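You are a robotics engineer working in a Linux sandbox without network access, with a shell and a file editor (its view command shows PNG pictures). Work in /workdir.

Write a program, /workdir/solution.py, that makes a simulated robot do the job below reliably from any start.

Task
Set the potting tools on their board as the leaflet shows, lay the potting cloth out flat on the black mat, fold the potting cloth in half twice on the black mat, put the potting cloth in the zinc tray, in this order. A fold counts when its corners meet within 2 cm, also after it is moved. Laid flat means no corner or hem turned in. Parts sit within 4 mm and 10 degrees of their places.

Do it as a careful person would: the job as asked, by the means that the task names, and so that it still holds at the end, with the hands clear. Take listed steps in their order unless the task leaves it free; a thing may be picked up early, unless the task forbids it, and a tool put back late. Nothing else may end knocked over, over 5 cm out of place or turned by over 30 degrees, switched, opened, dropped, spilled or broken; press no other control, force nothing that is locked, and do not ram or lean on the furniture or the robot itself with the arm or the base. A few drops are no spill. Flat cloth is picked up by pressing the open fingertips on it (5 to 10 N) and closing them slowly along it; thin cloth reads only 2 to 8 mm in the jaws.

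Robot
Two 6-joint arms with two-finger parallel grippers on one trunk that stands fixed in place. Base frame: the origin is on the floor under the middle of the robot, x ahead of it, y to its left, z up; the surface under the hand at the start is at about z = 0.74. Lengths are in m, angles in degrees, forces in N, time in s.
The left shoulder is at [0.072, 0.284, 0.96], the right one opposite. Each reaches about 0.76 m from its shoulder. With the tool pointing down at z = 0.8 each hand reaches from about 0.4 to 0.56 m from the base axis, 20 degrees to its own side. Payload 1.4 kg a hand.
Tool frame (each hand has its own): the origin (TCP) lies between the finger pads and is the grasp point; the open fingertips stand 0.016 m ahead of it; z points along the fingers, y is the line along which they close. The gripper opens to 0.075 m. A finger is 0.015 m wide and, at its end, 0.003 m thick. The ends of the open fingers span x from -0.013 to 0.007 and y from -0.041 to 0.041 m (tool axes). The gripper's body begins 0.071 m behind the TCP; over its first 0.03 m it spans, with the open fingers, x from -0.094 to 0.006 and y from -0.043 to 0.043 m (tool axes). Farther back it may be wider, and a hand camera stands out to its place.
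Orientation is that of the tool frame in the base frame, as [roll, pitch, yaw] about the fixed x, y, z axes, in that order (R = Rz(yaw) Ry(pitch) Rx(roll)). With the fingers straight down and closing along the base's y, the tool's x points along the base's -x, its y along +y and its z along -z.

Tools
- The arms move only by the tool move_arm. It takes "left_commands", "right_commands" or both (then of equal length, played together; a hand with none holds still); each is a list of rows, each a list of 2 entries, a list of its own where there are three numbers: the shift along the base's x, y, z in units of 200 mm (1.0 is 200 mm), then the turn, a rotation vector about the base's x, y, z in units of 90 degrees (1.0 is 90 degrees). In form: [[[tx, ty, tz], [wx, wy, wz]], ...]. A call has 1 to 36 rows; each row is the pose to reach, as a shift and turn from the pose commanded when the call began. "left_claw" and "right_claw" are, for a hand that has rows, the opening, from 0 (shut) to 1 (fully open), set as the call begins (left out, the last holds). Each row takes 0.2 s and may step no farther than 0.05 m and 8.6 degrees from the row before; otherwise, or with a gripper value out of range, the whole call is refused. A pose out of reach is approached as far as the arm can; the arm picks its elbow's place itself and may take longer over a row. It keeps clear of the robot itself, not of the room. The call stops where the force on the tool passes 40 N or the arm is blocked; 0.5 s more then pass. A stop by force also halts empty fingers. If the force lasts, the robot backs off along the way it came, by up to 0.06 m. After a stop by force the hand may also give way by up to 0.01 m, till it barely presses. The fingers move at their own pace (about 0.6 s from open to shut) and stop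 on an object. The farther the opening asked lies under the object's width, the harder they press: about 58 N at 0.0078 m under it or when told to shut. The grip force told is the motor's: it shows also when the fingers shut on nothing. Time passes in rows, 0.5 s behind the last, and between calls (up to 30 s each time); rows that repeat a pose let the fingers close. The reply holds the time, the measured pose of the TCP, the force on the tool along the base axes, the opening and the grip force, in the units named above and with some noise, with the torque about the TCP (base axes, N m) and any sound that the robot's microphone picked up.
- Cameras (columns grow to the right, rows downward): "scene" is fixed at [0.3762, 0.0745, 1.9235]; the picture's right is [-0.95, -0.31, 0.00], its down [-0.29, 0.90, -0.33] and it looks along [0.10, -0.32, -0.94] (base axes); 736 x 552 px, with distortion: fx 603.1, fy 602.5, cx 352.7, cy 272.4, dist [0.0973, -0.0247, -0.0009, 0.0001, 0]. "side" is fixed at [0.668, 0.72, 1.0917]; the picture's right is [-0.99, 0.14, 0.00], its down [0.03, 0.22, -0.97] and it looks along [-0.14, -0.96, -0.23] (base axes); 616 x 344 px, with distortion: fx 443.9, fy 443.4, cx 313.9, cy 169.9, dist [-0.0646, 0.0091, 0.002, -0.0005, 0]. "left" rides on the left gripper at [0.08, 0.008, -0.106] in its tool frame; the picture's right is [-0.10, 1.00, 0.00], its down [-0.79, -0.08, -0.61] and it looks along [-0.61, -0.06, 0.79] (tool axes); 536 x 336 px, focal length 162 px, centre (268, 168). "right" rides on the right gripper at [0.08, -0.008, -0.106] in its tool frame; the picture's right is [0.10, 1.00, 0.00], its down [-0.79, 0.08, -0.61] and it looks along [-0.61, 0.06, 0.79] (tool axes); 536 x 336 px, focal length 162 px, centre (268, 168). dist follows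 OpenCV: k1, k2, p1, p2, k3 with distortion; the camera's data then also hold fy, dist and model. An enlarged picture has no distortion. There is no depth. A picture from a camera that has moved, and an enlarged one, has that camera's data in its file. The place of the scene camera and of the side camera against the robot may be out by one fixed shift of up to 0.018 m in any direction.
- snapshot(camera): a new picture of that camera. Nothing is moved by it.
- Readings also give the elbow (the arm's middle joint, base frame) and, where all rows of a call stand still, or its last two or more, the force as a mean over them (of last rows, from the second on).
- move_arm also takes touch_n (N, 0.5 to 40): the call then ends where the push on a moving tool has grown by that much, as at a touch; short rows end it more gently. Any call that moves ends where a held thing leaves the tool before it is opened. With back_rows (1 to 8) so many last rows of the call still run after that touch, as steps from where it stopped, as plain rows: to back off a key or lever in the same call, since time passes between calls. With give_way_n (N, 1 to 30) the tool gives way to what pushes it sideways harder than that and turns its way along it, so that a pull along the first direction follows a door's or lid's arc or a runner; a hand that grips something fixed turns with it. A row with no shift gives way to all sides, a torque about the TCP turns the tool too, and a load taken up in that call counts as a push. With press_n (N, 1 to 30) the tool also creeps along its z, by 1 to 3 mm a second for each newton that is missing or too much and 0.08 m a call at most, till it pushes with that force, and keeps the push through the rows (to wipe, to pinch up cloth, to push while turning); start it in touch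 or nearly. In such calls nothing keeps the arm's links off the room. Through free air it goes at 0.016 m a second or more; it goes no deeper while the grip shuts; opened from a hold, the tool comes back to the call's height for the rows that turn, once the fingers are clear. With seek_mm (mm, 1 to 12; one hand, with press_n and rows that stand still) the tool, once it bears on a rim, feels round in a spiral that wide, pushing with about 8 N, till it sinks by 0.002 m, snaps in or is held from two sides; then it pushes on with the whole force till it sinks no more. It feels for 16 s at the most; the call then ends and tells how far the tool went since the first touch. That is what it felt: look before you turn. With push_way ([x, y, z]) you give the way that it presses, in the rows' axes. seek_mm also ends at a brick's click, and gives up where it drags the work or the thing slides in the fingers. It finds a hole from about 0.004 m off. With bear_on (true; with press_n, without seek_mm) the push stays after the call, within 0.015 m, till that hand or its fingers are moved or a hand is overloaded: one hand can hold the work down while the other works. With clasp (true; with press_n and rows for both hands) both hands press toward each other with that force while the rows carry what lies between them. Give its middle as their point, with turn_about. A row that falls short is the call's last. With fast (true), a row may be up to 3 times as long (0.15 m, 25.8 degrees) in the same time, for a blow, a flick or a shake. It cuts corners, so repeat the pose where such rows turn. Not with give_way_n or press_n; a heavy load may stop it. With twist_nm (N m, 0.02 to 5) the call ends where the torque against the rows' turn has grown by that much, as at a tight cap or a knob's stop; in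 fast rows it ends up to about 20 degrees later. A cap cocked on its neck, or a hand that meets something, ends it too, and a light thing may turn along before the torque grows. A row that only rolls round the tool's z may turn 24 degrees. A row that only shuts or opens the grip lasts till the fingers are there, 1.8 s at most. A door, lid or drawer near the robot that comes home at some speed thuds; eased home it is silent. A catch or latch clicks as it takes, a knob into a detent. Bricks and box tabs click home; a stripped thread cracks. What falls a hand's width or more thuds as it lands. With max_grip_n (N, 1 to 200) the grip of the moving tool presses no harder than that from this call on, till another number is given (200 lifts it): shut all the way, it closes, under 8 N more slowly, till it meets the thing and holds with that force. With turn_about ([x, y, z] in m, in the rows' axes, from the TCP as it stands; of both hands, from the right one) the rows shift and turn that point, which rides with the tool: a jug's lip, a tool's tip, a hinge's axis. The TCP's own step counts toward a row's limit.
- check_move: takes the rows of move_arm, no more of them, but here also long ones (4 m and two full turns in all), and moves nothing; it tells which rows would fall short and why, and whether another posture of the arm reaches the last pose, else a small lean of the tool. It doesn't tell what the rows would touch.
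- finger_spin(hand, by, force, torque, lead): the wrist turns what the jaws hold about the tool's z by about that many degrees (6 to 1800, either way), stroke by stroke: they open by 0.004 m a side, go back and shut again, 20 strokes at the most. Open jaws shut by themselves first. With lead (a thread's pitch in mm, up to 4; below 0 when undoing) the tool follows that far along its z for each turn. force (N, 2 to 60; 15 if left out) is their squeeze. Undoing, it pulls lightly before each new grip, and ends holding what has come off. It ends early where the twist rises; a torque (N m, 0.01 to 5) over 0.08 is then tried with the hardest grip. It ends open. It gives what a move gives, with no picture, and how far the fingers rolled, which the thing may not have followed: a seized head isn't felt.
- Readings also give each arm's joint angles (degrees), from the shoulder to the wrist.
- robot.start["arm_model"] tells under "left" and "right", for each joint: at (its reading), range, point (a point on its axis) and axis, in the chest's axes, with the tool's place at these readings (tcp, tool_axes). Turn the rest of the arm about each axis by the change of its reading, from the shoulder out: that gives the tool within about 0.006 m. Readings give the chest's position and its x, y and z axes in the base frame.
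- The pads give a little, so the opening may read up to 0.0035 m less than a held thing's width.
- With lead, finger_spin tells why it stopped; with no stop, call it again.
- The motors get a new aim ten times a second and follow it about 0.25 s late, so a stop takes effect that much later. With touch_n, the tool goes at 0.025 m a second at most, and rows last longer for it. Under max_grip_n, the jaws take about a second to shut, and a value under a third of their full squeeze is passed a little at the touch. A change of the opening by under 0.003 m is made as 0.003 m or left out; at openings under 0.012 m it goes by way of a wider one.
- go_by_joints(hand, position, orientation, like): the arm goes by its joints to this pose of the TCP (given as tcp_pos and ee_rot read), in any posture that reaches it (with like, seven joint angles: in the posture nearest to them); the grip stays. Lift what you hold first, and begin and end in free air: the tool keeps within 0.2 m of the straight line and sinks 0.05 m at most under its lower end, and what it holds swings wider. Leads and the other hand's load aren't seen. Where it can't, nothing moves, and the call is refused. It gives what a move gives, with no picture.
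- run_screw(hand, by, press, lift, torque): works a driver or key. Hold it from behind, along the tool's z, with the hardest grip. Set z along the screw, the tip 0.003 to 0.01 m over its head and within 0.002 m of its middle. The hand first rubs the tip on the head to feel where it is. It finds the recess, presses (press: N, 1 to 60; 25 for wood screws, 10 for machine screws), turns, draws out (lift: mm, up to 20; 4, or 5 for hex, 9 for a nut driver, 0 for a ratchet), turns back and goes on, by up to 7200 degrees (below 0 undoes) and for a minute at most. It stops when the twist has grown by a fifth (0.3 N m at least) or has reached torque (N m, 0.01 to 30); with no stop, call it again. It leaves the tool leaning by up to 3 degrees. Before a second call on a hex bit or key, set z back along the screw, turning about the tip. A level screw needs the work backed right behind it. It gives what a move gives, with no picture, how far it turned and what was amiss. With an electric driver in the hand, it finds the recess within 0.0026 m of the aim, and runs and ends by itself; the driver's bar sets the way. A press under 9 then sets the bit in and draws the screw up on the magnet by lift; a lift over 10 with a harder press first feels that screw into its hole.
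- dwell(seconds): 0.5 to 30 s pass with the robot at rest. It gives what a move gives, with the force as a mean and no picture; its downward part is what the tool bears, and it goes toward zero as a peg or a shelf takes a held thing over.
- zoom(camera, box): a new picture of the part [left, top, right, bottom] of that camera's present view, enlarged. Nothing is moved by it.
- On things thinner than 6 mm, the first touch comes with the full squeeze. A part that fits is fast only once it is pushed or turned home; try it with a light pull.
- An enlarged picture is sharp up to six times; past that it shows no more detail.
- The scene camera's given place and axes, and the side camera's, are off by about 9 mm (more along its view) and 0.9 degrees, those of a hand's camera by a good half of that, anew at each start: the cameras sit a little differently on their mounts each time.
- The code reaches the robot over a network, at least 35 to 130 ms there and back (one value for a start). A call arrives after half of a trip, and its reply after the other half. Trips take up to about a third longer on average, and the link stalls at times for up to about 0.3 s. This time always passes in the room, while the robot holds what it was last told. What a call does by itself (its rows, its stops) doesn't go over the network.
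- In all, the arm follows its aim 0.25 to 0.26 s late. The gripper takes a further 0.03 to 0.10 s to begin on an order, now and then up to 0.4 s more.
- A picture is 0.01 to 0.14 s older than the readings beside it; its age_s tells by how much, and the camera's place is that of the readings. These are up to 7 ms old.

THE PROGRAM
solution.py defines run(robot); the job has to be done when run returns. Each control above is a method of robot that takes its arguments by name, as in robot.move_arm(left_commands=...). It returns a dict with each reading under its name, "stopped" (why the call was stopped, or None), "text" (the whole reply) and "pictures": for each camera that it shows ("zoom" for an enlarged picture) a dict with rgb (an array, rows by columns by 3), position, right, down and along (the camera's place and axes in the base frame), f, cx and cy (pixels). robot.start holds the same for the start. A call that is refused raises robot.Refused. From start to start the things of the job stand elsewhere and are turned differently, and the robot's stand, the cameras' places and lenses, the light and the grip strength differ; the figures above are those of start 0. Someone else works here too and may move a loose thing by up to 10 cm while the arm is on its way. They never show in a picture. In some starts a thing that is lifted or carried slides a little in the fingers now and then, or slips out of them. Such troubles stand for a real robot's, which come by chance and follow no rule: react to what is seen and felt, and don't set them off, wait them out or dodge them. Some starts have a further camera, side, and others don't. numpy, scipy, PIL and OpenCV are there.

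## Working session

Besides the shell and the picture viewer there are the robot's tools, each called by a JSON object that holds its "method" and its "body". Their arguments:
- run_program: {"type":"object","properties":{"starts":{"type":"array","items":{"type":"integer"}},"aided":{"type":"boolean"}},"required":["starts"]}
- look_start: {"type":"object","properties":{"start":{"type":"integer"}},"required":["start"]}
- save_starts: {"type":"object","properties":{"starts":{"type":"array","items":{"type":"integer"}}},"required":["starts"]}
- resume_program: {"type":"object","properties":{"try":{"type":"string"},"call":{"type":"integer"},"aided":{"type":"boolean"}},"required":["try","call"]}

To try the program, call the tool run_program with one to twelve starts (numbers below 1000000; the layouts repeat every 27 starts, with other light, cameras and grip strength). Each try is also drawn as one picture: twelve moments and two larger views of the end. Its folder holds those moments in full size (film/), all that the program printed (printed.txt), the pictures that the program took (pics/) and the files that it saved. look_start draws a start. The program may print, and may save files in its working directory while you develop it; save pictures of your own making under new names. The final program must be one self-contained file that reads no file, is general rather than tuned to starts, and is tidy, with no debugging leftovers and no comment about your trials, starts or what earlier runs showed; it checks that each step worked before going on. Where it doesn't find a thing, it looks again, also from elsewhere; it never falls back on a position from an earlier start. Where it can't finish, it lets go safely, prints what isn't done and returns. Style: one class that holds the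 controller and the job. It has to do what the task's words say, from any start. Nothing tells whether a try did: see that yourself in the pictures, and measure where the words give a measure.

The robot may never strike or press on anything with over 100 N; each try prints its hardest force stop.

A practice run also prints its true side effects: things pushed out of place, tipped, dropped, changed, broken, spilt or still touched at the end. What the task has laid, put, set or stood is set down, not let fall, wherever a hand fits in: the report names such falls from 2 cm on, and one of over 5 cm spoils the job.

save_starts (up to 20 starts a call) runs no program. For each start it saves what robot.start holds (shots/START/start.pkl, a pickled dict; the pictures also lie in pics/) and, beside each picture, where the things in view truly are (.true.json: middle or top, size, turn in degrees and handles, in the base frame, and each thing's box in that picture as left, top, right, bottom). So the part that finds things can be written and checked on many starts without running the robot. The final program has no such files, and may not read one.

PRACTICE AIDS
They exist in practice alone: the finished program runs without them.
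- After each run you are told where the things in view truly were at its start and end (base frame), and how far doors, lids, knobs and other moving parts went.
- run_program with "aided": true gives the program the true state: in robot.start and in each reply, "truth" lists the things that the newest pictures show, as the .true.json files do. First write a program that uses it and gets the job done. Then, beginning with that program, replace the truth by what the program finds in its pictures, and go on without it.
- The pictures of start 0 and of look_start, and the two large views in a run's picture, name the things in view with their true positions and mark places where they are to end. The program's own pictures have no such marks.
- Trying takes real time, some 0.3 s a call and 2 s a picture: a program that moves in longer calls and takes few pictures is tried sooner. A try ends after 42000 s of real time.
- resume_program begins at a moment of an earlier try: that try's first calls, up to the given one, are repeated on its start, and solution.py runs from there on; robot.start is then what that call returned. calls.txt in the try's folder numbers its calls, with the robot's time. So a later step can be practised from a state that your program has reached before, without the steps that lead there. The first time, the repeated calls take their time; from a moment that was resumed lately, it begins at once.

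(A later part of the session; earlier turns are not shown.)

```bash
cd /workdir && cat src/a_geom.py src/b_vision.py
```

```text
"""Potting kit: set the tools on their board, spread the cloth, fold it twice, put it in the tray."""
import itertools
import math
from types import SimpleNamespace as NS

import cv2
import numpy as np
from scipy import ndimage, optimize
from scipy.spatial import cKDTree
from scipy.spatial.transform import Rotation

HANDS = ("left", "right")
SIDE = {"left": 1.0, "right": -1.0}
OTHER = {"left": "right", "right": "left"}
UP = np.array([0.0, 0.0, 1.0])


# ---------------------------------------------------------------- geometry

def unit(v):
    v = np.asarray(v, float)
    return v / (np.linalg.norm(v) + 1e-12)


def norm(v):
    return float(np.linalg.norm(v))


def wrap(a):
    return (a + math.pi) % (2 * math.pi) - math.pi


def heading(v):
    return math.atan2(v[1], v[0])


def direction(a):
    return np.array([math.cos(a), math.sin(a)])


def turn(vector):
    return cv2.Rodrigues(np.asarray(vector, float).reshape(3, 1))[0]


def turn_of(R):
    return Rotation.from_matrix(R[:3, :3]).as_rotvec()


def pose(R=None, p=None):
    T = np.eye(4)
    if R is not None:
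        T[:3, :3] = R
    if p is not None:
        T[:3, 3] = p
    return T


def flat_pose(x, y, z, yaw):
    return pose(turn([0, 0, yaw]), [x, y, z])


def inverse(T):
    return pose(T[:3, :3].T, -T[:3, :3].T @ T[:3, 3])


def apply(T, points):
    return np.asarray(points, float) @ T[:3, :3].T + T[:3, 3]


def shifted(T, by):
    return pose(T[:3, :3], T[:3, 3] + np.asarray(by, float))


def blend(A, B, s):
    R = turn(s * turn_of(B[:3, :3] @ A[:3, :3].T)) @ A[:3, :3]
    return pose(R, A[:3, 3] + s * (B[:3, 3] - A[:3, 3]))


def lift_to(xy, z):
    xy = np.asarray(xy, float)[..., :2]
    return np.concatenate([xy, np.broadcast_to(z, xy.shape[:-1])[..., None]], -1)


def hand_axes(yaw, lean=0.0, toward=None):
    """Tool axes with the fingers down and the gripper's back facing yaw, then leaning their tips toward a heading."""
    R = turn([0, 0, yaw]) @ np.diag([-1.0, 1.0, -1.0])
    toward = yaw if toward is None else toward
    return turn(lean * np.array([math.sin(toward), -math.cos(toward), 0.0])) @ R


# ---------------------------------------------------------------- arm kinematics

SHOULDER = {h: np.array([0.06, 0.3 * SIDE[h], 0.96]) for h in HANDS}
UPPER_ARM, FOREARM, FOREARM_SET = 0.264, math.hypot(0.245, 0.06), math.atan2(0.06, 0.245)
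WRIST_LINK, WRIST_IN_TOOL = 0.074, np.array([-0.044, 0.0, -0.1663])
JOINT_LOW = np.radians([-148, -88, 2, -88, 2, -118])
JOINT_HIGH = np.radians([173, 118, 175, 88, 178, 118])


def solve_arm(hand, T):
    """Joint angles for tool poses (... x 4 x 4), and the slack to the nearest limit (radians; below 0 is out of reach)."""
    s = SIDE[hand]
    x, y, z = T[..., :3, 0], T[..., :3, 1], T[..., :3, 2]
    w = T[..., :3, 3] + T[..., :3, :3] @ WRIST_IN_TOOL - SHOULDER[hand]
    swing = np.arctan2(w[..., 1], w[..., 0])
    c, n = np.cos(swing), np.sin(swing)
    z_out, z_side = c * z[..., 0] + n * z[..., 1], c * z[..., 1] - n * z[..., 0]
    pitch = np.arctan2(z_out, z[..., 2]) % (2 * np.pi)
    q5 = np.arccos(np.clip(-s * z_side, -1, 1))
    pivot = np.stack([c * np.cos(pitch), n * np.cos(pitch), -np.sin(pitch)], -1)
    q6 = s * np.arctan2((y * pivot).sum(-1), (x * pivot).sum(-1))
    out = np.hypot(w[..., 0], w[..., 1]) - 0.02 - WRIST_LINK * np.sin(pitch)
    high = w[..., 2] - WRIST_LINK * np.cos(pitch)
    bend_cos = (out ** 2 + high ** 2 - UPPER_ARM ** 2 - FOREARM ** 2) / (2 * UPPER_ARM * FOREARM)
    bend = np.arccos(np.clip(bend_cos, -1, 1))
    q2 = np.arctan2(out, high) - np.arctan2(FOREARM * np.sin(bend), UPPER_ARM + FOREARM * np.cos(bend))
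    q3 = bend + FOREARM_SET
    q = np.stack([-s * swing, q2, q3, pitch - q2 - q3, q5, q6], -1)
    slack = np.minimum(q - JOINT_LOW, JOINT_HIGH - q).min(-1)
    return q, np.minimum(slack, np.where(bend_cos < 1, bend - 0.2, 0.8 - bend_cos))


def arm_joints(hand, q):
    """Shoulder, elbow, forearm end and wrist of an arm at these joint angles (... x 4 x 3)."""
    swing = -SIDE[hand] * q[..., 0]
    angles = np.stack([q[..., 1], q[..., 1] + q[..., 2] - FOREARM_SET, q[..., 1] + q[..., 2] + q[..., 3]], -1)
    lengths = np.array([UPPER_ARM, FOREARM, WRIST_LINK])
    start = np.zeros_like(angles[..., :1])
    out = 0.02 + np.concatenate([start, np.cumsum(lengths * np.sin(angles), -1)], -1)
    high = np.concatenate([start, np.cumsum(lengths * np.cos(angles), -1)], -1)
    return SHOULDER[hand] + np.stack([out * np.cos(swing)[..., None], out * np.sin(swing)[..., None], high], -1)


def tool_pose(hand, q):
    s = SIDE[hand]
    R = (turn([0, 0, -s * q[0]]) @ turn([0, q[1] + q[2] + q[3], 0]) @ turn([-s * q[4], 0, 0]) @ turn([0, q[5], 0])
         @ turn([s * math.pi / 2, 0, 0]))
    return pose(R, arm_joints(hand, np.asarray(q))[3] - R @ WRIST_IN_TOOL)


def read_pose(reading, hand):
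    R = Rotation.from_euler("xyz", reading[hand + "_ee_rot"], degrees=True).as_matrix()
    return pose(R, reading[hand + "_tcp_pos"])


# ---------------------------------------------------------------- cameras

def camera_of(picture):
    axes = np.array([picture["right"], picture["down"], picture["along"]], float).T
    u, _, vt = np.linalg.svd(axes)
    dist = picture.get("dist")
    return NS(T=pose(u @ vt, picture["position"]), rgb=picture.get("rgb"),
              f=np.array([picture["f"], picture.get("fy", picture["f"])], float),
              c=np.array([picture["cx"], picture["cy"]], float) - 0.5,
              dist=np.zeros(5) if dist is None else np.array(dist, float))


def moved_camera(cam, T):
    return NS(**{**vars(cam), "T": T})


def distortion(cam, n):
    k1, k2, p1, p2, k3 = cam.dist[:5]
    x, y = n[..., 0], n[..., 1]
    r2 = np.minimum(x * x + y * y, 1.5)
    k = 1 + r2 * (k1 + r2 * (k2 + r2 * k3))
    return np.stack([x * k + 2 * p1 * x * y + p2 * (r2 + 2 * x * x), y * k + p1 * (r2 + 2 * y * y) + 2 * p2 * x * y], -1)


def project(cam, points):
    v = (np.asarray(points, float) - cam.T[:3, 3]) @ cam.T[:3, :3]
    n = v[..., :2] / np.maximum(v[..., 2:], 1e-4)
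    if cam.dist.any():
        n = distortion(cam, n)
    return n * cam.f + cam.c


def rays(cam, pixels):
    seen = (np.asarray(pixels, float) - cam.c) / cam.f
    n = seen
    if cam.dist.any():
        for _ in range(8):
            n = n + seen - distortion(cam, n)
    return lift_to(n, 1.0) @ cam.T[:3, :3].T


def on_plane(cam, pixels, z):
    d = rays(cam, pixels)
    return cam.T[:3, 3] + d * ((z - cam.T[2, 3]) / d[..., 2])[..., None]


def sample(image, pixels):
    px = np.clip(pixels, -1e4, 1e4).astype(np.float32)
    return cv2.remap(image, px[..., 0], px[..., 1], cv2.INTER_LINEAR, borderMode=cv2.BORDER_CONSTANT)


def in_view(cam, pixels, margin=1):
    h, w = cam.rgb.shape[:2]
    return ((pixels[..., 0] >= margin) & (pixels[..., 0] <= w - 1 - margin)
            & (pixels[..., 1] >= margin) & (pixels[..., 1] <= h - 1 - margin))


# ---------------------------------------------------------------- colours and outlines

TABLE_GREEN = np.array([105.0, 128.0, 110.0])
# Ranges of log(red / green), log(blue / green) and log(green), with the softness of the first two.
COLOURS = {
    "table": ((-0.32, -0.09), (-0.30, -0.04), (3.6, 9.0), 0.06),
    "mat": ((-0.05, 0.13), (-0.06, 0.16), (3.3, 4.72), 0.05),
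    "zinc": ((-0.04, 0.12), (-0.08, 0.12), (4.55, 9.0), 0.05),
    "white": ((-0.07, 0.14), (-0.15, 0.10), (5.05, 9.0), 0.05),
    "wood": ((0.17, 0.48), (-0.45, -0.09), (3.6, 5.15), 0.06),
    "red": ((0.65, 2.2), (-0.42, 0.20), (2.6, 5.1), 0.15),
    "orange": ((0.40, 1.3), (-2.2, -0.55), (3.0, 9.0), 0.15),
    "yellow": ((-0.10, 0.36), (-2.5, -0.62), (4.2, 9.0), 0.12),
    "green": ((-2.0, -0.48), (-1.6, -0.35), (3.4, 9.0), 0.15),
    "blue": ((-1.4, -0.25), (0.25, 1.1), (3.2, 9.0), 0.15),
    "purple": ((0.22, 0.9), (0.42, 1.4), (3.0, 9.0), 0.15),
    "tan": ((0.14, 0.42), (-0.70, -0.27), (3.9, 9.0), 0.06),
    "black": ((-0.15, 0.25), (-0.2, 0.2), (0.0, 4.15), 0.1),
    "cloth": ((0.03, 0.55), (-0.55, -0.10), (3.7, 9.0), 0.05),
}


def colour_gain(rgb):
    """Per-channel gain that brings the table's green to its usual value, or None where too little table shows."""
    f = cv2.blur(rgb.astype(np.float32), (3, 3))
    red, green, blue = f.transpose(2, 0, 1)
    table = (green > 1.1 * red) & (green > 1.03 * blue) & (green > 50) & (blue > 0.72 * green) & (red > 0.65 * green)
    return TABLE_GREEN / np.median(f[table], 0) if table.mean() > 0.01 else None


def develop(cam, gain):
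    """Adds the balanced picture and its logarithmic colour coordinates to a camera."""
    raw = cv2.GaussianBlur(cam.rgb.astype(np.float32), (0, 0), 0.6)
    burnt = np.clip((raw.max(2, keepdims=True) - 235) / 20, 0, 1) * (raw.min(2, keepdims=True) > 225)
    cam.image = (raw * (gain * (1 - burnt) + gain.mean() * burnt)).astype(np.float32)
    logs = np.log(cam.image + 8)
    cam.tones = np.dstack([logs[..., 0] - logs[..., 1], logs[..., 2] - logs[..., 1], logs[..., 1]])
    cam.maps = {}
    return cam


def likeness(cam, colour):
    """How much each pixel has this colour (0 to 1); several colours may be joined by '+'."""
    if colour not in cam.maps:
        if "+" in colour:
            cam.maps[colour] = np.max([likeness(cam, c) for c in colour.split("+")], 0)
        else:
            *ranges, soft = COLOURS[colour]
            inside = [np.minimum(cam.tones[..., i] - low, high - cam.tones[..., i]) / s
                      for i, ((low, high), s) in enumerate(zip(ranges, (soft, soft, 0.25)))]
            cam.maps[colour] = np.clip(np.min(inside, 0) + 0.5, 0, 1).astype(np.float32)
    return cam.maps[colour]


def box_outline(middle, half, step, corner=0.0015):
    """Points on a level rectangle's sides with their outward normals."""
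    points, normals = [], []
    for axis, sign in itertools.product((0, 1), (1, -1)):
        reach = half[1 - axis] - corner
        along = np.linspace(-reach, reach, max(2, int(2 * reach / step) + 1))
        p, n = np.zeros((len(along), 3)), np.zeros((len(along), 3))
        p[:, axis], p[:, 1 - axis], n[:, axis] = sign * half[axis], along, sign
        points.append(p + [middle[0], middle[1], 0])
        normals.append(n)
    return np.concatenate(points), np.concatenate(normals)


def box_grid(middle, half, step, z=0.0):
    xs, ys = (np.linspace(m - h, m + h, max(1, round(2 * h / step) + 1)) if h else [m] for m, h in zip(middle, half))
    return lift_to(np.array(list(itertools.product(xs, ys))), z)


def edge(points, normals, inside, outside=None, tangents=None):
    """A stretch of outline in a thing's own frame, with the colours on its two sides."""
    tangents = np.cross(UP, normals) if tangents is None else tangents
    return NS(points=points, normals=normals, tangents=tangents, inside=inside, outside=outside)


def trace(cam, T, edges, reach, hidden=None):
    """Looks for each outline point within reach pixels across the outline; gives model points, pixels and normals."""
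    found, tried = [], 0
    offsets = np.arange(-reach - 3, reach + 3.01, 0.5)
    for e in edges:
        P = apply(T, e.points)
        u = project(cam, P)
        usable = in_view(cam, u, 3) & ((P - cam.T[:3, 3]) @ cam.T[:3, 2] > 0.02)
        if hidden is not None:
            usable &= ~hidden(P, u)
        if not usable.any():
            continue
        P, u = P[usable], u[usable]
        tried += len(P)
        t = project(cam, P + 5e-4 * e.tangents[usable] @ T[:3, :3].T) - u
        m = np.stack([t[:, 1], -t[:, 0]], 1) / (np.linalg.norm(t, axis=1, keepdims=True) + 1e-9)
        m *= np.where(((project(cam, P + 5e-4 * e.normals[usable] @ T[:3, :3].T) - u) * m).sum(1) < 0, -1, 1)[:, None]
        line = u[:, None] + offsets[None, :, None] * m[:, None]

        def sides(colour):
            mean = ndimage.uniform_filter1d(sample(likeness(cam, colour), line), 4, axis=1)
            return mean[:, 2:-9], mean[:, 10:-1]

        before, after = sides(e.inside)
        score = before - after
        if e.outside:
            score = np.minimum(score, sides(e.outside)[1] * 1.3)
        score = score * in_view(cam, line[:, 6:-5]) * (1 - 0.25 * np.abs(offsets[6:-5]) / (reach + 3))
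        profile = sample(cam.image, line)
        slope = np.linalg.norm(profile[:, 2:] - profile[:, :-2], axis=2)
        rows = np.arange(len(P))[:, None]
        near = np.clip(score.argmax(1)[:, None] + 5 + np.arange(-4, 5), 1, slope.shape[1] - 2)
        peak = near[rows[:, 0], (slope[rows, near] * np.hanning(15)[3:-3]).argmax(1)]
        a, b, c = slope[rows, peak[:, None] + [-1, 0, 1]].T
        offset = offsets[peak + 1] + 0.5 * np.clip(0.5 * (a - c) / np.minimum(a - 2 * b + c, -1e-6), -1, 1)
        good = score.max(1) > 0.35
        found.append((e.points[usable][good], (u + offset[:, None] * m)[good], m[good]))
    if not found:
        return NS(points=np.zeros((0, 3)), pixels=np.zeros((0, 2)), normals=np.zeros((0, 2)), tried=0)
    points, pixels, normals = (np.concatenate(x) for x in zip(*found))
    return NS(points=points, pixels=pixels, normals=normals, tried=tried)


def fit_outlines(views, spread, reaches, start=None, tolerance=1.0):
    """Fits parameters with a normal prior of this spread; views(v) lists (camera, pose, edges, hidden) to be matched."""
    spread = np.asarray(spread, float)
    v = np.zeros(len(spread)) if start is None else np.asarray(start, float) / spread
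    for reach in reaches:
        traces = [trace(cam, T, edges() if callable(edges) else edges, reach, hidden)
                  for cam, T, edges, hidden in views(v * spread)]
        scale = max(reach / 4, 0.5 * tolerance)

        def misses(w):
            return np.concatenate([((project(cam, apply(T, t.points)) - t.pixels) * t.normals).sum(1)
                                   for (cam, T, _, _), t in zip(views(w * spread), traces)])

        for _ in range(4):
            miss = misses(v)
            J = np.stack([(misses(v + 1e-3 * d) - miss) / 1e-3 for d in np.eye(len(v))], 1)
            weight = 1 / (1 + (miss / scale) ** 2) / (3 * scale) ** 2
            information = (J.T * weight) @ J + np.eye(len(v))
            v = v - np.linalg.solve(information, (J.T * weight) @ miss + v)
    good = np.abs(misses(v)) < tolerance
    return NS(v=v * spread, good=int(good.sum()), share=good.sum() / max(1, sum(t.tried for t in traces)),
              covariance=np.linalg.inv(information) * np.outer(spread, spread))


def nudged(T, v):
    """A pose turned about its own origin by v[:3] and shifted by v[3:], both along the outer axes."""
    return pose(turn(v[:3]) @ T[:3, :3], T[:3, 3] + v[3:6])


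def slid(T, v):
    return nudged(T, np.array([0, 0, v[2], v[0], v[1], 0]))


def pattern_scores(cam, pattern, poses):
    """How well a pattern of (points, colour, weight) shows at each of the poses (n x 4 x 4)."""
    total = np.zeros(len(poses))
    for points, colour, weight in pattern:
        image = likeness(cam, colour)
        for i in range(0, len(poses), 8000):
            T = poses[i:i + 8000]
            P = points @ T[:, :3, :3].transpose(0, 2, 1) + T[:, None, :3, 3]
            total[i:i + 8000] += weight * sample(image, project(cam, P)).mean(1)
    return total


def level_poses(places, yaws, base=None):
    """Every place with every heading, as n x 4 x 4 poses; base turns the thing first."""
    R = Rotation.from_rotvec(np.outer(yaws, UP)).as_matrix()
    T = np.tile(np.eye(4), (len(places), len(yaws), 1, 1))
    T[..., :3, :3] = R if base is None else R @ base
    T[..., :3, 3] = np.asarray(places)[:, None]
    return T.reshape(-1, 4, 4)


def best_match(cam, pattern, poses, step, yaw_step, keep=6):
    """The pose where a pattern shows best, refined round the best candidates, and its score."""
    scores = pattern_scores(cam, pattern, poses)
    best = poses[np.argsort(-scores)[:keep]]
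    for _ in range(3):
        step, yaw_step = step / 2, yaw_step / 2
        moves = [np.array(m) * [step, step, yaw_step] for m in itertools.product((0, -1, 1), repeat=3)]
        trials = np.array([[slid(T, m) for m in moves] for T in best])
        scores = pattern_scores(cam, pattern, trials.reshape(-1, 4, 4)).reshape(len(best), -1)
        best = trials[np.arange(len(best)), scores.argmax(1)]
    return best[scores.max(1).argmax()], float(scores.max())


def places_of_colour(cam, colour, z, step, within=None):
    """Grid places on the level z, over the table's part of the room, where the colour shows."""
    middle, half = ((0.45, 0.0), (0.5, 1.05)) if within is None else within
    grid = box_grid(middle, half, step, z)
    return grid[sample(likeness(cam, colour), project(cam, grid)[None])[0] > 0.4]


# ---------------------------------------------------------------- mat, board, tray and leaflet

TABLE_Z, MAT_Z, TRAY_Z, BOARD_Z = 0.74, 0.742, 0.7445, 0.7608
MAT_HALF = np.array([0.225, 0.225])
TRAY_HALF, TRAY_RIM = np.array([0.16, 0.145]), 0.012
BOARD_HALF, BOARD_THICK = np.array([0.092, 0.175]), 0.02
TAGS = {"white": 0.01, "purple": -0.03, "blue": -0.07, "yellow": -0.11, "red": -0.15}
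TAG_X, TAG_HALF = 0.0415, np.array([0.032, 0.008])

MAT_EDGES = [edge(*box_outline((0, 0), MAT_HALF, 0.008), "mat", "table")]
TAG_EDGES = [edge(*box_outline((TAG_X, y), TAG_HALF, 0.003), colour, "wood") for colour, y in TAGS.items()]
MAT_PATTERN = [(box_outline((0, 0), MAT_HALF - 0.02, 0.03)[0], "mat", 1.0),
               (box_outline((0, 0), MAT_HALF - 0.02, 0.03)[0], "table", -2.0),
               (box_outline((0, 0), MAT_HALF + 0.02, 0.03)[0], "table", 1.5)]
BOARD_PATTERN = [(box_grid((TAG_X, y), (0.024, 0), 0.016), colour, 0.16) for colour, y in TAGS.items()] + [
    (box_outline((0, 0), BOARD_HALF - 0.008, 0.03)[0], "wood", 0.6),
    (box_outline((0, 0), BOARD_HALF + 0.014, 0.03)[0], "table+mat", 0.5)]
TRAY_PATTERN = [(box_outline((0, 0), TRAY_HALF - 0.012, 0.025)[0], "zinc", 1.0),
                (box_outline((0, 0), TRAY_HALF - 0.012, 0.025)[0], "table", -1.0),
                (box_outline((0, 0), TRAY_HALF + 0.012, 0.025)[0], "zinc", -0.5),
                (box_outline((0, 0), TRAY_HALF + 0.012, 0.025)[0], "table+mat", 1.0)]


def board_edges(cam, board):
    """The tags and the board's outline as this camera sees it: its foot on the near sides, its top on the far ones."""
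    points, normals = box_outline((0, 0), BOARD_HALF, 0.006)
    near = ((apply(inverse(board), cam.T[:3, 3]) - points) * normals).sum(1) > 0
    return TAG_EDGES + [edge(points[~near], normals[~near], "wood", "table+mat")]


def find_mat(cam):
    places = box_grid((0.45, 0.0), (0.24, 0.51), 0.03, MAT_Z)
    return best_match(cam, MAT_PATTERN, level_poses(places, np.radians(np.arange(0, 90, 7.5))), 0.03, 0.13)


def find_board(cam):
    """The board is sought with its middle tag on blue, or else its tags on any of their colours."""
    poses = [level_poses(places_of_colour(cam, colour, BOARD_Z, 0.01), np.radians(np.arange(0, 360, 6)))
             @ pose(p=[-TAG_X, -TAGS[colour], 0]) for colour in ("blue", "purple", "red")]
    poses = np.concatenate(poses)
    return best_match(cam, BOARD_PATTERN, poses, 0.012, 0.1, 12) if len(poses) else (None, 0.0)


def find_tray(cam):
    places = box_grid((0.45, 0.0), (0.39, 0.9), 0.02, TRAY_Z + 0.008)
    T, score = best_match(cam, TRAY_PATTERN, level_poses(places, np.radians(np.arange(0, 180, 9))), 0.02, 0.16, 12)
    return shifted(T, [0, 0, -0.008]), score
```

```bash
cd /workdir && cat src/c_body.py src/d_space.py src/g_arms.py
```

```text
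# ---------------------------------------------------------------- the robot's own shape and errors

PLATFORM = (np.array([0.04, 0.0, 0.83]), np.array([0.12, 0.43, 0.032]))
PARKED = np.radians([-100, -5, 105, 70, 90, 0])
FULL_GAP, TIP = 0.075, 0.016
FINGERTIP = np.array([0.0, 0.0, TIP])
# Sections of a finger: height along the tool's z, x of its back edge, and thickness.
FINGER = ((0.016, -0.005, 0.003), (0.008, -0.012, 0.005), (0.0, -0.018, 0.008), (-0.009, -0.028, 0.011),
          (-0.019, -0.042, 0.015), (-0.03, -0.066, 0.018), (-0.047, -0.096, 0.024))


def nominal_mount(hand):
    s = SIDE[hand]
    along, right = unit([-0.6085, -0.0595 * s, 0.7913]), unit([-0.0973 * s, 0.9953, 0.0])
    return pose(np.array([right, np.cross(along, right), along]).T, [0.0792, 0.008 * s - 0.0007, -0.106])


MOUNT = {h: nominal_mount(h) for h in HANDS}
# Spreads of an arm's errors: joint zeros, backlash, sag of joints 2 to 5, its foot, and its camera's turn and shift.
ERROR_SPREAD = np.concatenate([np.radians([2.0] * 6), np.radians([0.1, 0.1, 0.1, 0.25, 0.25, 0.4]),
                               np.radians([2.0, 2.0, 5.0, 4.0]), [0.012, 0.012, 0.008], np.radians([0.6] * 3), [0.004] * 3])
FRICTION_BAND = np.radians([0.35, 1.3, 0.85, 0.55, 0.62, 0.58])


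def joint_errors(errors, q, sense):
    """True less read joint angles; sense is the way each joint last moved."""
    pitch = q[..., 1] + q[..., 2] + q[..., 3]
    hand = 0.14 * np.sin(pitch)
    fore = hand + FOREARM * np.sin(q[..., 1] + q[..., 2] - FOREARM_SET)
    zero = np.zeros_like(hand)
    levers = np.stack([zero, fore + UPPER_ARM * np.sin(q[..., 1]) - 0.35, fore - 0.25, hand, 0.07 * np.cos(q[..., 4]), zero], -1)
    return errors[:6] + errors[6:12] * sense + np.r_[0, errors[12:16], 0] * levers


def true_pose(hand, errors, q, sense):
    return shifted(tool_pose(hand, q + joint_errors(errors, q, sense)), errors[16:19])


def true_mount(hand, errors):
    return nudged(MOUNT[hand], errors[19:25])


def friction_load(q):
    """The shoulder's friction grows with the arm's reach; factors on FRICTION_BAND."""
    reach = UPPER_ARM * math.sin(q[1]) + 0.5 * FOREARM * math.sin(q[1] + q[2] - FOREARM_SET)
    return np.array([1, 0.3 + 2.5 * abs(reach), 1, 1, 1, 1])


def box_corners(middle, half):
    return np.asarray(middle) + np.array(list(itertools.product((-1, 1), repeat=3))) * half


def paint_hull(mask, cam, points):
    """Paints the convex hull of the points that lie in front of the camera."""
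    points = points[(points - cam.T[:3, 3]) @ cam.T[:3, 2] > 0.008]
    if len(points) > 2:
        pixels = np.clip(project(cam, points), -4000, 4000)
        cv2.fillConvexPoly(mask, cv2.convexHull(np.round(pixels).astype(np.int32)), 1)


def hand_blocks(gap):
    """Convex pieces that hold a gripper with this opening, as corner points in its tool frame."""
    fingers = [np.array([[x, s * (gap / 2 + y), z] for z, xs, thick in ((TIP, (-0.013, 0.007), 0.003), (-0.075, (-0.1, 0.007), 0.03))
                         for x in xs for y in (0, thick)]) for s in (1, -1)]
    return fingers + [box_corners([-0.044, 0, -0.087], [0.052, 0.06, 0.018]), box_corners([-0.044, 0, -0.14], [0.04, 0.04, 0.04])]


def cover(cam, mask):
    """Blanks every colour where the mask is set."""
    cam.covered = mask > 0
    cam.tones[cam.covered] = (5.0, 5.0, 0.0)
    cam.maps = {}
    return cam


STIFFNESS = np.array([80.0, 80.0, 80.0, 20.0, 10.0, 10.0])


def push_offset(hand, q, force):
    """How far the motors must be aimed beyond q for the fingertips to push with this force."""
    tips = np.array([apply(tool_pose(hand, q + d), FINGERTIP) for d in np.vstack([np.zeros(6), 1e-4 * np.eye(6)])])
    return (tips[1:] - tips[0]) @ force / 1e-4 / STIFFNESS


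# ---------------------------------------------------------------- free space

def solid(T, half, radius=0.0):
    """A box with this pose and half size, grown sideways by a radius; with no width it is a cylinder."""
    return NS(T=T, half=np.asarray(half, float), radius=radius)


def distance_to(s, points):
    d = np.abs((points - s.T[:3, 3]) @ s.T[:3, :3]) - s.half
    x, y, z = d[..., 0], d[..., 1], d[..., 2]
    side = np.hypot(np.maximum(x, 0), np.maximum(y, 0)) + np.minimum(np.maximum(x, y), 0) - s.radius
    return np.hypot(np.maximum(side, 0), np.maximum(z, 0)) + np.minimum(np.maximum(side, z), 0)


def hand_balls(gap):
    """Balls (x, y, z, radius) that fill out a gripper with this opening, its wrist and its camera, in the tool frame."""
    balls = []
    for s, (z, back, thick) in itertools.product((1, -1), FINGER):
        r = thick / 2
        xs = np.linspace(back + r, 0.007 - r, math.ceil((0.007 - back) / max(0.012, thick)) + 1)
        balls += [(x, s * (gap / 2 + r), z - r * (z > 0.01), r) for x in xs]
    balls += [(x, y, -0.073, 0.014) for x in np.linspace(-0.083, -0.005, 4) for y in np.linspace(-0.033, 0.033, 4)]
    balls += [(-0.044, 0, z, 0.033) for z in (-0.1, -0.13)] + [(-0.088, 0, -0.1, 0.02), (*WRIST_IN_TOOL, 0.052)]
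    return np.array(balls + [(x, 0, -0.12, 0.013) for x in (0.0, 0.025, 0.05, 0.07)] + [(0.093, 0, -0.117, 0.024)])


def arm_balls(hand, q):
    """Centres (... x n x 3) and radii of balls along the upper arm, the forearm and the wrist link."""
    joints = arm_joints(hand, q)
    centres = [joints[..., i, :] * (1 - s) + joints[..., i + 1, :] * s
               for i, s in ((0, 0.4), (0, 0.7), (1, 0), (1, 0.2), (1, 0.4), (1, 0.6), (1, 0.8), (2, 0), (2, 0.5))]
    return np.stack(centres, -2), np.array([0.04, 0.04, 0.055, 0.055, 0.05, 0.045, 0.045, 0.045, 0.045])


def placed(T, points):
    """The points under each of the poses (m x n x 3)."""
    return points @ np.swapaxes(T[..., :3, :3], -1, -2) + T[..., None, :3, 3]


def least_distance(solids, centres, radii):
    """For each of m sets of balls, the least distance to any of the solids."""
    least = np.full(len(centres), 0.2)
    middle = centres.mean(1)
    size = np.linalg.norm(centres - middle[:, None], axis=2).max(1) + radii.max()
    for s in solids:
        near = distance_to(s, middle) - size < least
        if near.any():
            least[near] = np.minimum(least[near], (distance_to(s, centres[near]) - radii).min(1))
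    return least


# Tool axes for an arm that points along x: every roll, with leans outward and to either side.
STANCES = np.array([turn([side, 0, 0]) @ hand_axes(yaw, lean, 0.0) for yaw in np.radians(np.arange(-112, 113, 14))
                    for lean in np.radians(np.arange(-24, 101, 8)) for side in np.radians([-22, 0, 22])])


def tip_poses(R, points):
    """Tool poses with these axes that put the fingertips at the points."""
    T = np.tile(np.eye(4), (len(R), 1, 1))
    T[:, :3, :3], T[:, :3, 3] = R, points - R @ FINGERTIP
    return T


def waypoints(corners, spacing):
    """The polylines of one or two hands (hands x corners x 3), cut up evenly in step with each other."""
    corners = np.asarray(corners, float)
    parts = [corners[:, :1]]
    for i in range(corners.shape[1] - 1):
        count = math.ceil(np.linalg.norm(corners[:, i + 1] - corners[:, i], axis=1).max() / spacing + 1e-6)
        s = (np.arange(count)[None, :, None] + 1) / count
        parts.append(corners[:, i, None] * (1 - s) + corners[:, i + 1, None] * s)
    return np.concatenate(parts, 1)


class PottingJob:
    """Drives the two arms through the whole job."""

    def __init__(self, robot):
        self.robot = robot
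        self.reading = robot.start
        self.errors = {h: np.zeros(len(ERROR_SPREAD)) for h in HANDS}
        self.band = {h: FRICTION_BAND.copy() for h in HANDS}
        self.aim = {h: self.motor_angles(h) for h in HANDS}
        self.sense = {h: np.zeros(6) for h in HANDS}
        self.aim_lost = dict.fromkeys(HANDS, False)
        self.lags = {h: [] for h in HANDS}
        self.calibrated = False
        self.gains = {name: colour_gain(p["rgb"]) for name, p in robot.start["pictures"].items()}
        self.scene_pose = None
        self.mat = self.board = self.tray = None

    # ------------------------------------------------------------ moving

    def motor_angles(self, hand):
        return solve_arm(hand, read_pose(self.reading, hand))[0]

    def where(self, hand):
        return true_pose(hand, self.errors[hand], self.motor_angles(hand), self.sense[hand])

    def gap(self, hand):
        return self.reading[hand + "_finger_gap"]

    def angles_for(self, hand, T):
        """Motor angles that put the tool at these true poses, backlash aside, and their slack."""
        q, slack = solve_arm(hand, pose(p=-self.errors[hand][16:19]) @ T)
        q = q - joint_errors(self.errors[hand], q, 0.0)
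        return q, np.minimum(slack + 0.07 * (slack > 0), np.minimum(q - JOINT_LOW, JOINT_HIGH - q).min(-1))

    def aims_along(self, hand, path):
        """Motor aims that lead each joint along a path through its friction band and backlash."""
        anchor, sense = self.motor_angles(hand), self.sense[hand].copy()
        play = self.errors[hand][6:12]
        lag = self.aim[hand] - anchor
        anchor = anchor + play * sense
        aims, senses = [], []
        for q in path:
            moving = np.abs(q - anchor) > 0.0015
            way = np.sign(q - anchor)
            band = self.band[hand] * friction_load(q)
            stuck = np.clip(lag * way, band, 1.6 * band) if len(path) == 1 else band
            lag, sense, anchor = np.where(moving, way * stuck, lag), np.where(moving, way, sense), np.where(moving, q, anchor)
            aims.append(np.clip(anchor - play * sense + lag, JOINT_LOW, JOINT_HIGH))
            senses.append(sense)
        return aims, senses

    def play(self, paths, claws=None, still=1, free=False, **options):
        """Runs joint paths of one or both hands together; returns why it was stopped, or None."""
        count = max(len(p) for p in paths.values())
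        plans = {h: self.aims_along(h, p) for h, p in paths.items()}
        stretch = 3 if options.get("fast") else 1
        rows, last = [], {h: self.aim[h] for h in paths}
        for i in range(count):
            goal = {h: plans[h][0][min(i, len(paths[h]) - 1)] for h in paths}
            steps = [inverse(tool_pose(h, last[h])) @ tool_pose(h, goal[h]) for h in paths]
            parts = math.ceil(max(max(norm(S[:3, 3]) / 0.047, norm(turn_of(S)) / 0.142) for S in steps) / stretch + 1e-9)
            rows += [{h: last[h] + (goal[h] - last[h]) * (k + 1) / parts for h in paths} for k in range(parts)]
            last = goal
        rows += [last] * still
        start = {h: self.motor_angles(h) for h in paths}
        for first in range(0, len(rows), 36):
            call = dict(options)
            for h in paths:
                A = tool_pose(h, self.aim[h])
                goals = [tool_pose(h, row[h]) for row in rows[first:first + 36]]
                call[h + "_commands"] = [[((T[:3, 3] - A[:3, 3]) / 0.2).tolist(),
                                          (turn_of(T[:3, :3] @ A[:3, :3].T) / (math.pi / 2)).tolist()] for T in goals]
                if claws and h in claws:
                    call[h + "_claw"] = float(np.clip(claws[h] / FULL_GAP, 0, 1))
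            self.reading = self.robot.move_arm(**call)
            for h in paths:
                self.aim[h] = rows[first:first + 36][-1][h]
            if self.reading["stopped"]:
                break
        for h in paths:
            self.update_aim(h, start[h], plans[h][1][-1], free, self.reading["stopped"] or "press_n" in options)
        return self.reading["stopped"]

    def update_aim(self, hand, before, sense, free, lost):
        """Keeps track of where the motors are aimed, which a stop or a pressing move leaves unknown."""
        q = self.motor_angles(hand)
        moved = np.abs(q - before) > 0.003
        self.sense[hand] = np.where(moved, np.sign(q - before) if lost else sense, self.sense[hand])
        if lost:
            self.aim[hand], self.aim_lost[hand] = q, True
        elif free:
            far = (q - before) * sense > 0.02
            if not self.calibrated and not self.aim_lost[hand]:
                self.lags[hand].append((self.aim[hand] - q, far * sense * friction_load(q)))
                return
            expected = q + sense * self.band[hand] * friction_load(q)
            self.aim[hand] = self.aim[hand] + far * (expected - self.aim[hand]) * (1.0 if self.aim_lost[hand] else 0.5)
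            self.aim_lost[hand] = self.aim_lost[hand] and not far[1:4].all()

    def line(self, hand, goal, step=0.04, start=None):
        """Joint path of a straight move, one entry for each 0.2 s."""
        start = self.where(hand) if start is None else start
        count = math.ceil(max(norm(goal[:3, 3] - start[:3, 3]) / step, norm(turn_of(inverse(start) @ goal)) / 0.13, 1e-9))
        return list(self.angles_for(hand, np.array([blend(start, goal, (i + 1) / count) for i in range(count)]))[0])

    def swing(self, hand, goal, start=None):
        """Joint path with all joints turning evenly to these motor angles."""
        start = self.motor_angles(hand) if start is None else start
        poses = [tool_pose(hand, start + (goal - start) * s) for s in np.linspace(0, 1, 9)]
        steps = [inverse(A) @ B for A, B in zip(poses, poses[1:])]
        count = math.ceil(8 * max(max(norm(S[:3, 3]) / 0.045, norm(turn_of(S)) / 0.136) for S in steps) + 1e-9)
        return [start + (goal - start) * (i + 1) / count for i in range(count)]

    def settle(self, hand, goal, within=0.0012, tries=4):
        """Nudges the tool until it rests at a pose; returns the distance left."""
        for _ in range(tries):
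            now = self.where(hand)
            if norm(goal[:3, 3] - now[:3, 3]) < within and norm(turn_of(inverse(now) @ goal)) < 0.012:
                break
            if self.play({hand: [self.angles_for(hand, goal)[0]]}):
                break
        return norm(goal[:3, 3] - self.where(hand)[:3, 3])

    def set_jaws(self, hand, gap, rows=3, **options):
        return self.play({hand: [self.motor_angles(hand) + self.errors[hand][6:12] * self.sense[hand]]}, {hand: gap}, rows - 1, **options)

    # ------------------------------------------------------------ looking

    def picture(self, name, box=None):
        """A developed picture with the camera at its best known pose and the robot blanked out."""
        if box is None:
            cam = camera_of(self.robot.snapshot(camera=name)["pictures"][name])
            if self.gains.get(name) is None:
                self.gains[name] = colour_gain(cam.rgb)
        else:
            cam = camera_of(self.robot.zoom(camera=name, box=[int(round(b)) for b in box])["pictures"]["zoom"])
        if name in HANDS:
            cam.angles, cam.sense = solve_arm(name, cam.T @ inverse(MOUNT[name]))[0], self.sense[name].copy()
            cam.T = true_pose(name, self.errors[name], cam.angles, cam.sense) @ true_mount(name, self.errors[name])
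        elif self.scene_pose is not None:
            cam.T = self.scene_pose
        gain = self.gains[name]
        return cover(develop(cam, np.ones(3) if gain is None else gain), self.robot_mask(cam, name))

    def robot_mask(self, cam, name):
        mask = np.zeros(cam.rgb.shape[:2], np.uint8)
        paint_hull(mask, cam, box_corners(*PLATFORM))
        for hand in HANDS:
            T = cam.T @ inverse(true_mount(hand, self.errors[hand])) if hand == name else self.where(hand)
            for block in hand_blocks(self.gap(hand)):
                paint_hull(mask, cam, apply(T, block))
            if hand != name:
                joints = np.vstack([SHOULDER[hand] - 0.08 * UP, arm_joints(hand, self.motor_angles(hand))])
                for a, b in zip(joints, joints[1:]):
                    paint_hull(mask, cam, np.vstack([box_corners(a, 0.035), box_corners(b, 0.035)]))
        return cv2.dilate(mask, np.ones((5, 5), np.uint8))

    def park(self, hands=HANDS):
        """Folds arms out to their sides, clear of the table and of the scene camera's view."""
        self.play({h: self.swing(h, PARKED) for h in hands}, free=True)

    def survey(self):
        """Finds mat, board and tray in the scene camera and fits that camera's pose to them."""
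        cam = self.picture("scene")
        mat, board = find_mat(cam)[0], find_board(cam)[0]

        def views(v):
            c, b = moved_camera(cam, nudged(cam.T, v)), slid(board, v[9:])
            return [(c, slid(mat, v[6:9]), MAT_EDGES, None), (c, b, lambda: board_edges(c, b), None)]

        fit = fit_outlines(views, [0.015] * 3 + [0.012] * 3 + [0.02, 0.02, 0.05] * 2, (8, 5, 3, 2))
        self.scene_pose, self.mat, self.board = nudged(cam.T, fit.v), slid(mat, fit.v[6:9]), slid(board, fit.v[9:])
        self.tray = find_tray(moved_camera(cam, self.scene_pose))[0]
        return fit

    def sight_landmarks(self, cam, spread, reaches):
        """Fits a hand camera's pose to the mat and the board."""
        def views(v):
            c = moved_camera(cam, nudged(cam.T, v))
            return [(c, self.mat, MAT_EDGES, None), (c, self.board, lambda: board_edges(c, self.board), None)]

        return fit_outlines(views, np.repeat(spread, 3), reaches)

    def calibration_poses(self, hand, count):
        """Well spread postures, high over the table, from which the hand camera sees the mat's edges."""
        rng = np.random.default_rng(0)
        rim = apply(self.mat, MAT_EDGES[0].points[::6])
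        options = []
        for _ in range(1500):
            p = np.r_[self.mat[:2, 3] + rng.uniform(-0.42, 0.42, 2), rng.uniform(0.94, 1.02)]
            out = heading(p - SHOULDER[hand])
            T = pose(hand_axes(out + rng.uniform(-1.6, 1.6), rng.uniform(0, 0.7), out + rng.uniform(-1.2, 1.2)), p)
            q, slack = solve_arm(hand, T)
            if slack < 0.1 or p[0] < 0.27 or SIDE[hand] * p[1] < -0.2 or abs(out) > 1.3 or not self.clear_of_leaflet(p, 0.14):
                continue
            v = apply(inverse(T @ MOUNT[hand]), rim)
            n = v[:, :2] / np.maximum(v[:, 2:], 1e-3)
            seen = (np.abs(n[:, 0]) < 1.6) & (np.abs(n[:, 1]) < 1.0) & ((n[:, 1] < -0.1) | (np.abs(n[:, 0]) > 0.8))
            options.append((seen.mean(), q))
        options = np.array([q for _, q in sorted(options, key=lambda o: -o[0])[:max(3 * count, len(options) // 2)]])
        chosen, scale = [options[0]], np.array([1.5, 1.5, 1.0, 1.0, 1.5, 0.6])
        while len(chosen) < count:
            chosen.append(options[np.min([np.linalg.norm((options - c) * scale, axis=1) for c in chosen], 0).argmax()])
        route = [min(chosen, key=lambda q: q[0])]
        while len(route) < count:
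            route.append(min((q for q in chosen if not any(q is r for r in route)), key=lambda q: np.abs(q - route[-1]).max()))
        return route

    def clear_of_leaflet(self, p, margin):
        return True if self.board is None else (apply(inverse(self.table_frame()), p)[0] < 0.27 - margin + 0.05)

    def table_frame(self):
        """The mat's pose turned so that its x points from the robot toward the back of the table."""
        across = unit(self.board[:2, 3] - self.tray[:2, 3])
        yaw = heading(self.mat[:, 0])
        yaw += round(wrap(heading(across) - math.pi / 2 - yaw) / (math.pi / 2)) * math.pi / 2
        return flat_pose(*self.mat[:3, 3], yaw)

    def fit_arms(self, sightings):
        """Fits both arms' errors and the place of the surveyed table to the hand cameras' poses."""
        size = len(ERROR_SPREAD)
        spread = np.r_[ERROR_SPREAD, ERROR_SPREAD, 0.025, 0.025, 0.02]
        noise = np.diag([0.004 ** 2] * 3 + [0.001 ** 2] * 3)
        whiten = [np.linalg.inv(np.linalg.cholesky(s.covariance + noise)) for s in sightings]

        def table_move(v):
            return slid(self.mat, v[-3:]) @ inverse(self.mat)

        def misses(w):
            v, out = w * spread, [w]
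            move = table_move(v) @ inverse(self.mat @ inverse(self.mat))
            for s, W in zip(sightings, whiten):
                errors = v[:size] if s.hand == "left" else v[size:2 * size]
                model = true_pose(s.hand, errors, s.angles, s.sense) @ true_mount(s.hand, errors)
                seen = move @ self.mat @ s.from_mat
                miss = W @ np.r_[turn_of(model[:3, :3] @ seen[:3, :3].T), model[:3, 3] - seen[:3, 3]]
                out.append(miss / (1 + miss @ miss / 40) ** 0.35)
            return np.concatenate(out)

        start = np.r_[self.errors["left"], self.errors["right"], 0, 0, 0] / spread
        result = optimize.least_squares(misses, start, method="lm", xtol=1e-4, ftol=1e-4)
        v = result.x * spread
        move = table_move(v)
        self.errors = {"left": v[:size], "right": v[size:2 * size]}
        self.scene_pose, self.mat, self.board, self.tray = (move @ T for T in (self.scene_pose, self.mat, self.board, self.tray))
        return np.linalg.norm(result.fun[len(spread):].reshape(-1, 6), axis=1)

    def learn_friction(self, hand):
        lag, drive = (np.array(x) for x in zip(*self.lags[hand]))
        for j in range(6):
            used = drive[:, j] != 0
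            A = np.vstack([np.c_[drive[used, j], np.ones(used.sum())], [[1.0, 0], [0, 0.7]]])
            self.band[hand][j], bias = np.linalg.lstsq(A, np.r_[lag[used, j], FRICTION_BAND[j], 0], rcond=None)[0]
            self.aim[hand][j] -= bias

    def calibrate(self):
        """Each hand looks at the table from several postures; that gives its arm's errors and the scene camera's."""
        sightings = []
        for hand in HANDS:
            views = []
            for q in self.calibration_poses(hand, 9):
                self.play({hand: self.swing(hand, q)}, still=2, free=True)
                views.append(self.picture(hand))
            self.park([hand])
            gains = [g for g in (colour_gain(cam.rgb) for cam in views) if g is not None]
            self.gains[hand] = np.median(gains, 0)
            for cam in views:
                cover(develop(cam, self.gains[hand]), cam.covered)
                fit = self.sight_landmarks(cam, (0.06, 0.02), (30, 20, 12, 7, 4, 2))
                sightings.append(NS(hand=hand, angles=cam.angles, sense=cam.sense, covariance=fit.covariance, fit=fit, cam=cam,
                                    from_mat=inverse(self.mat) @ nudged(cam.T, fit.v)))
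        self.sightings = sightings
        misses = self.fit_arms(sightings)
        for hand in HANDS:
            self.learn_friction(hand)
        self.calibrated = True
        return misses
```

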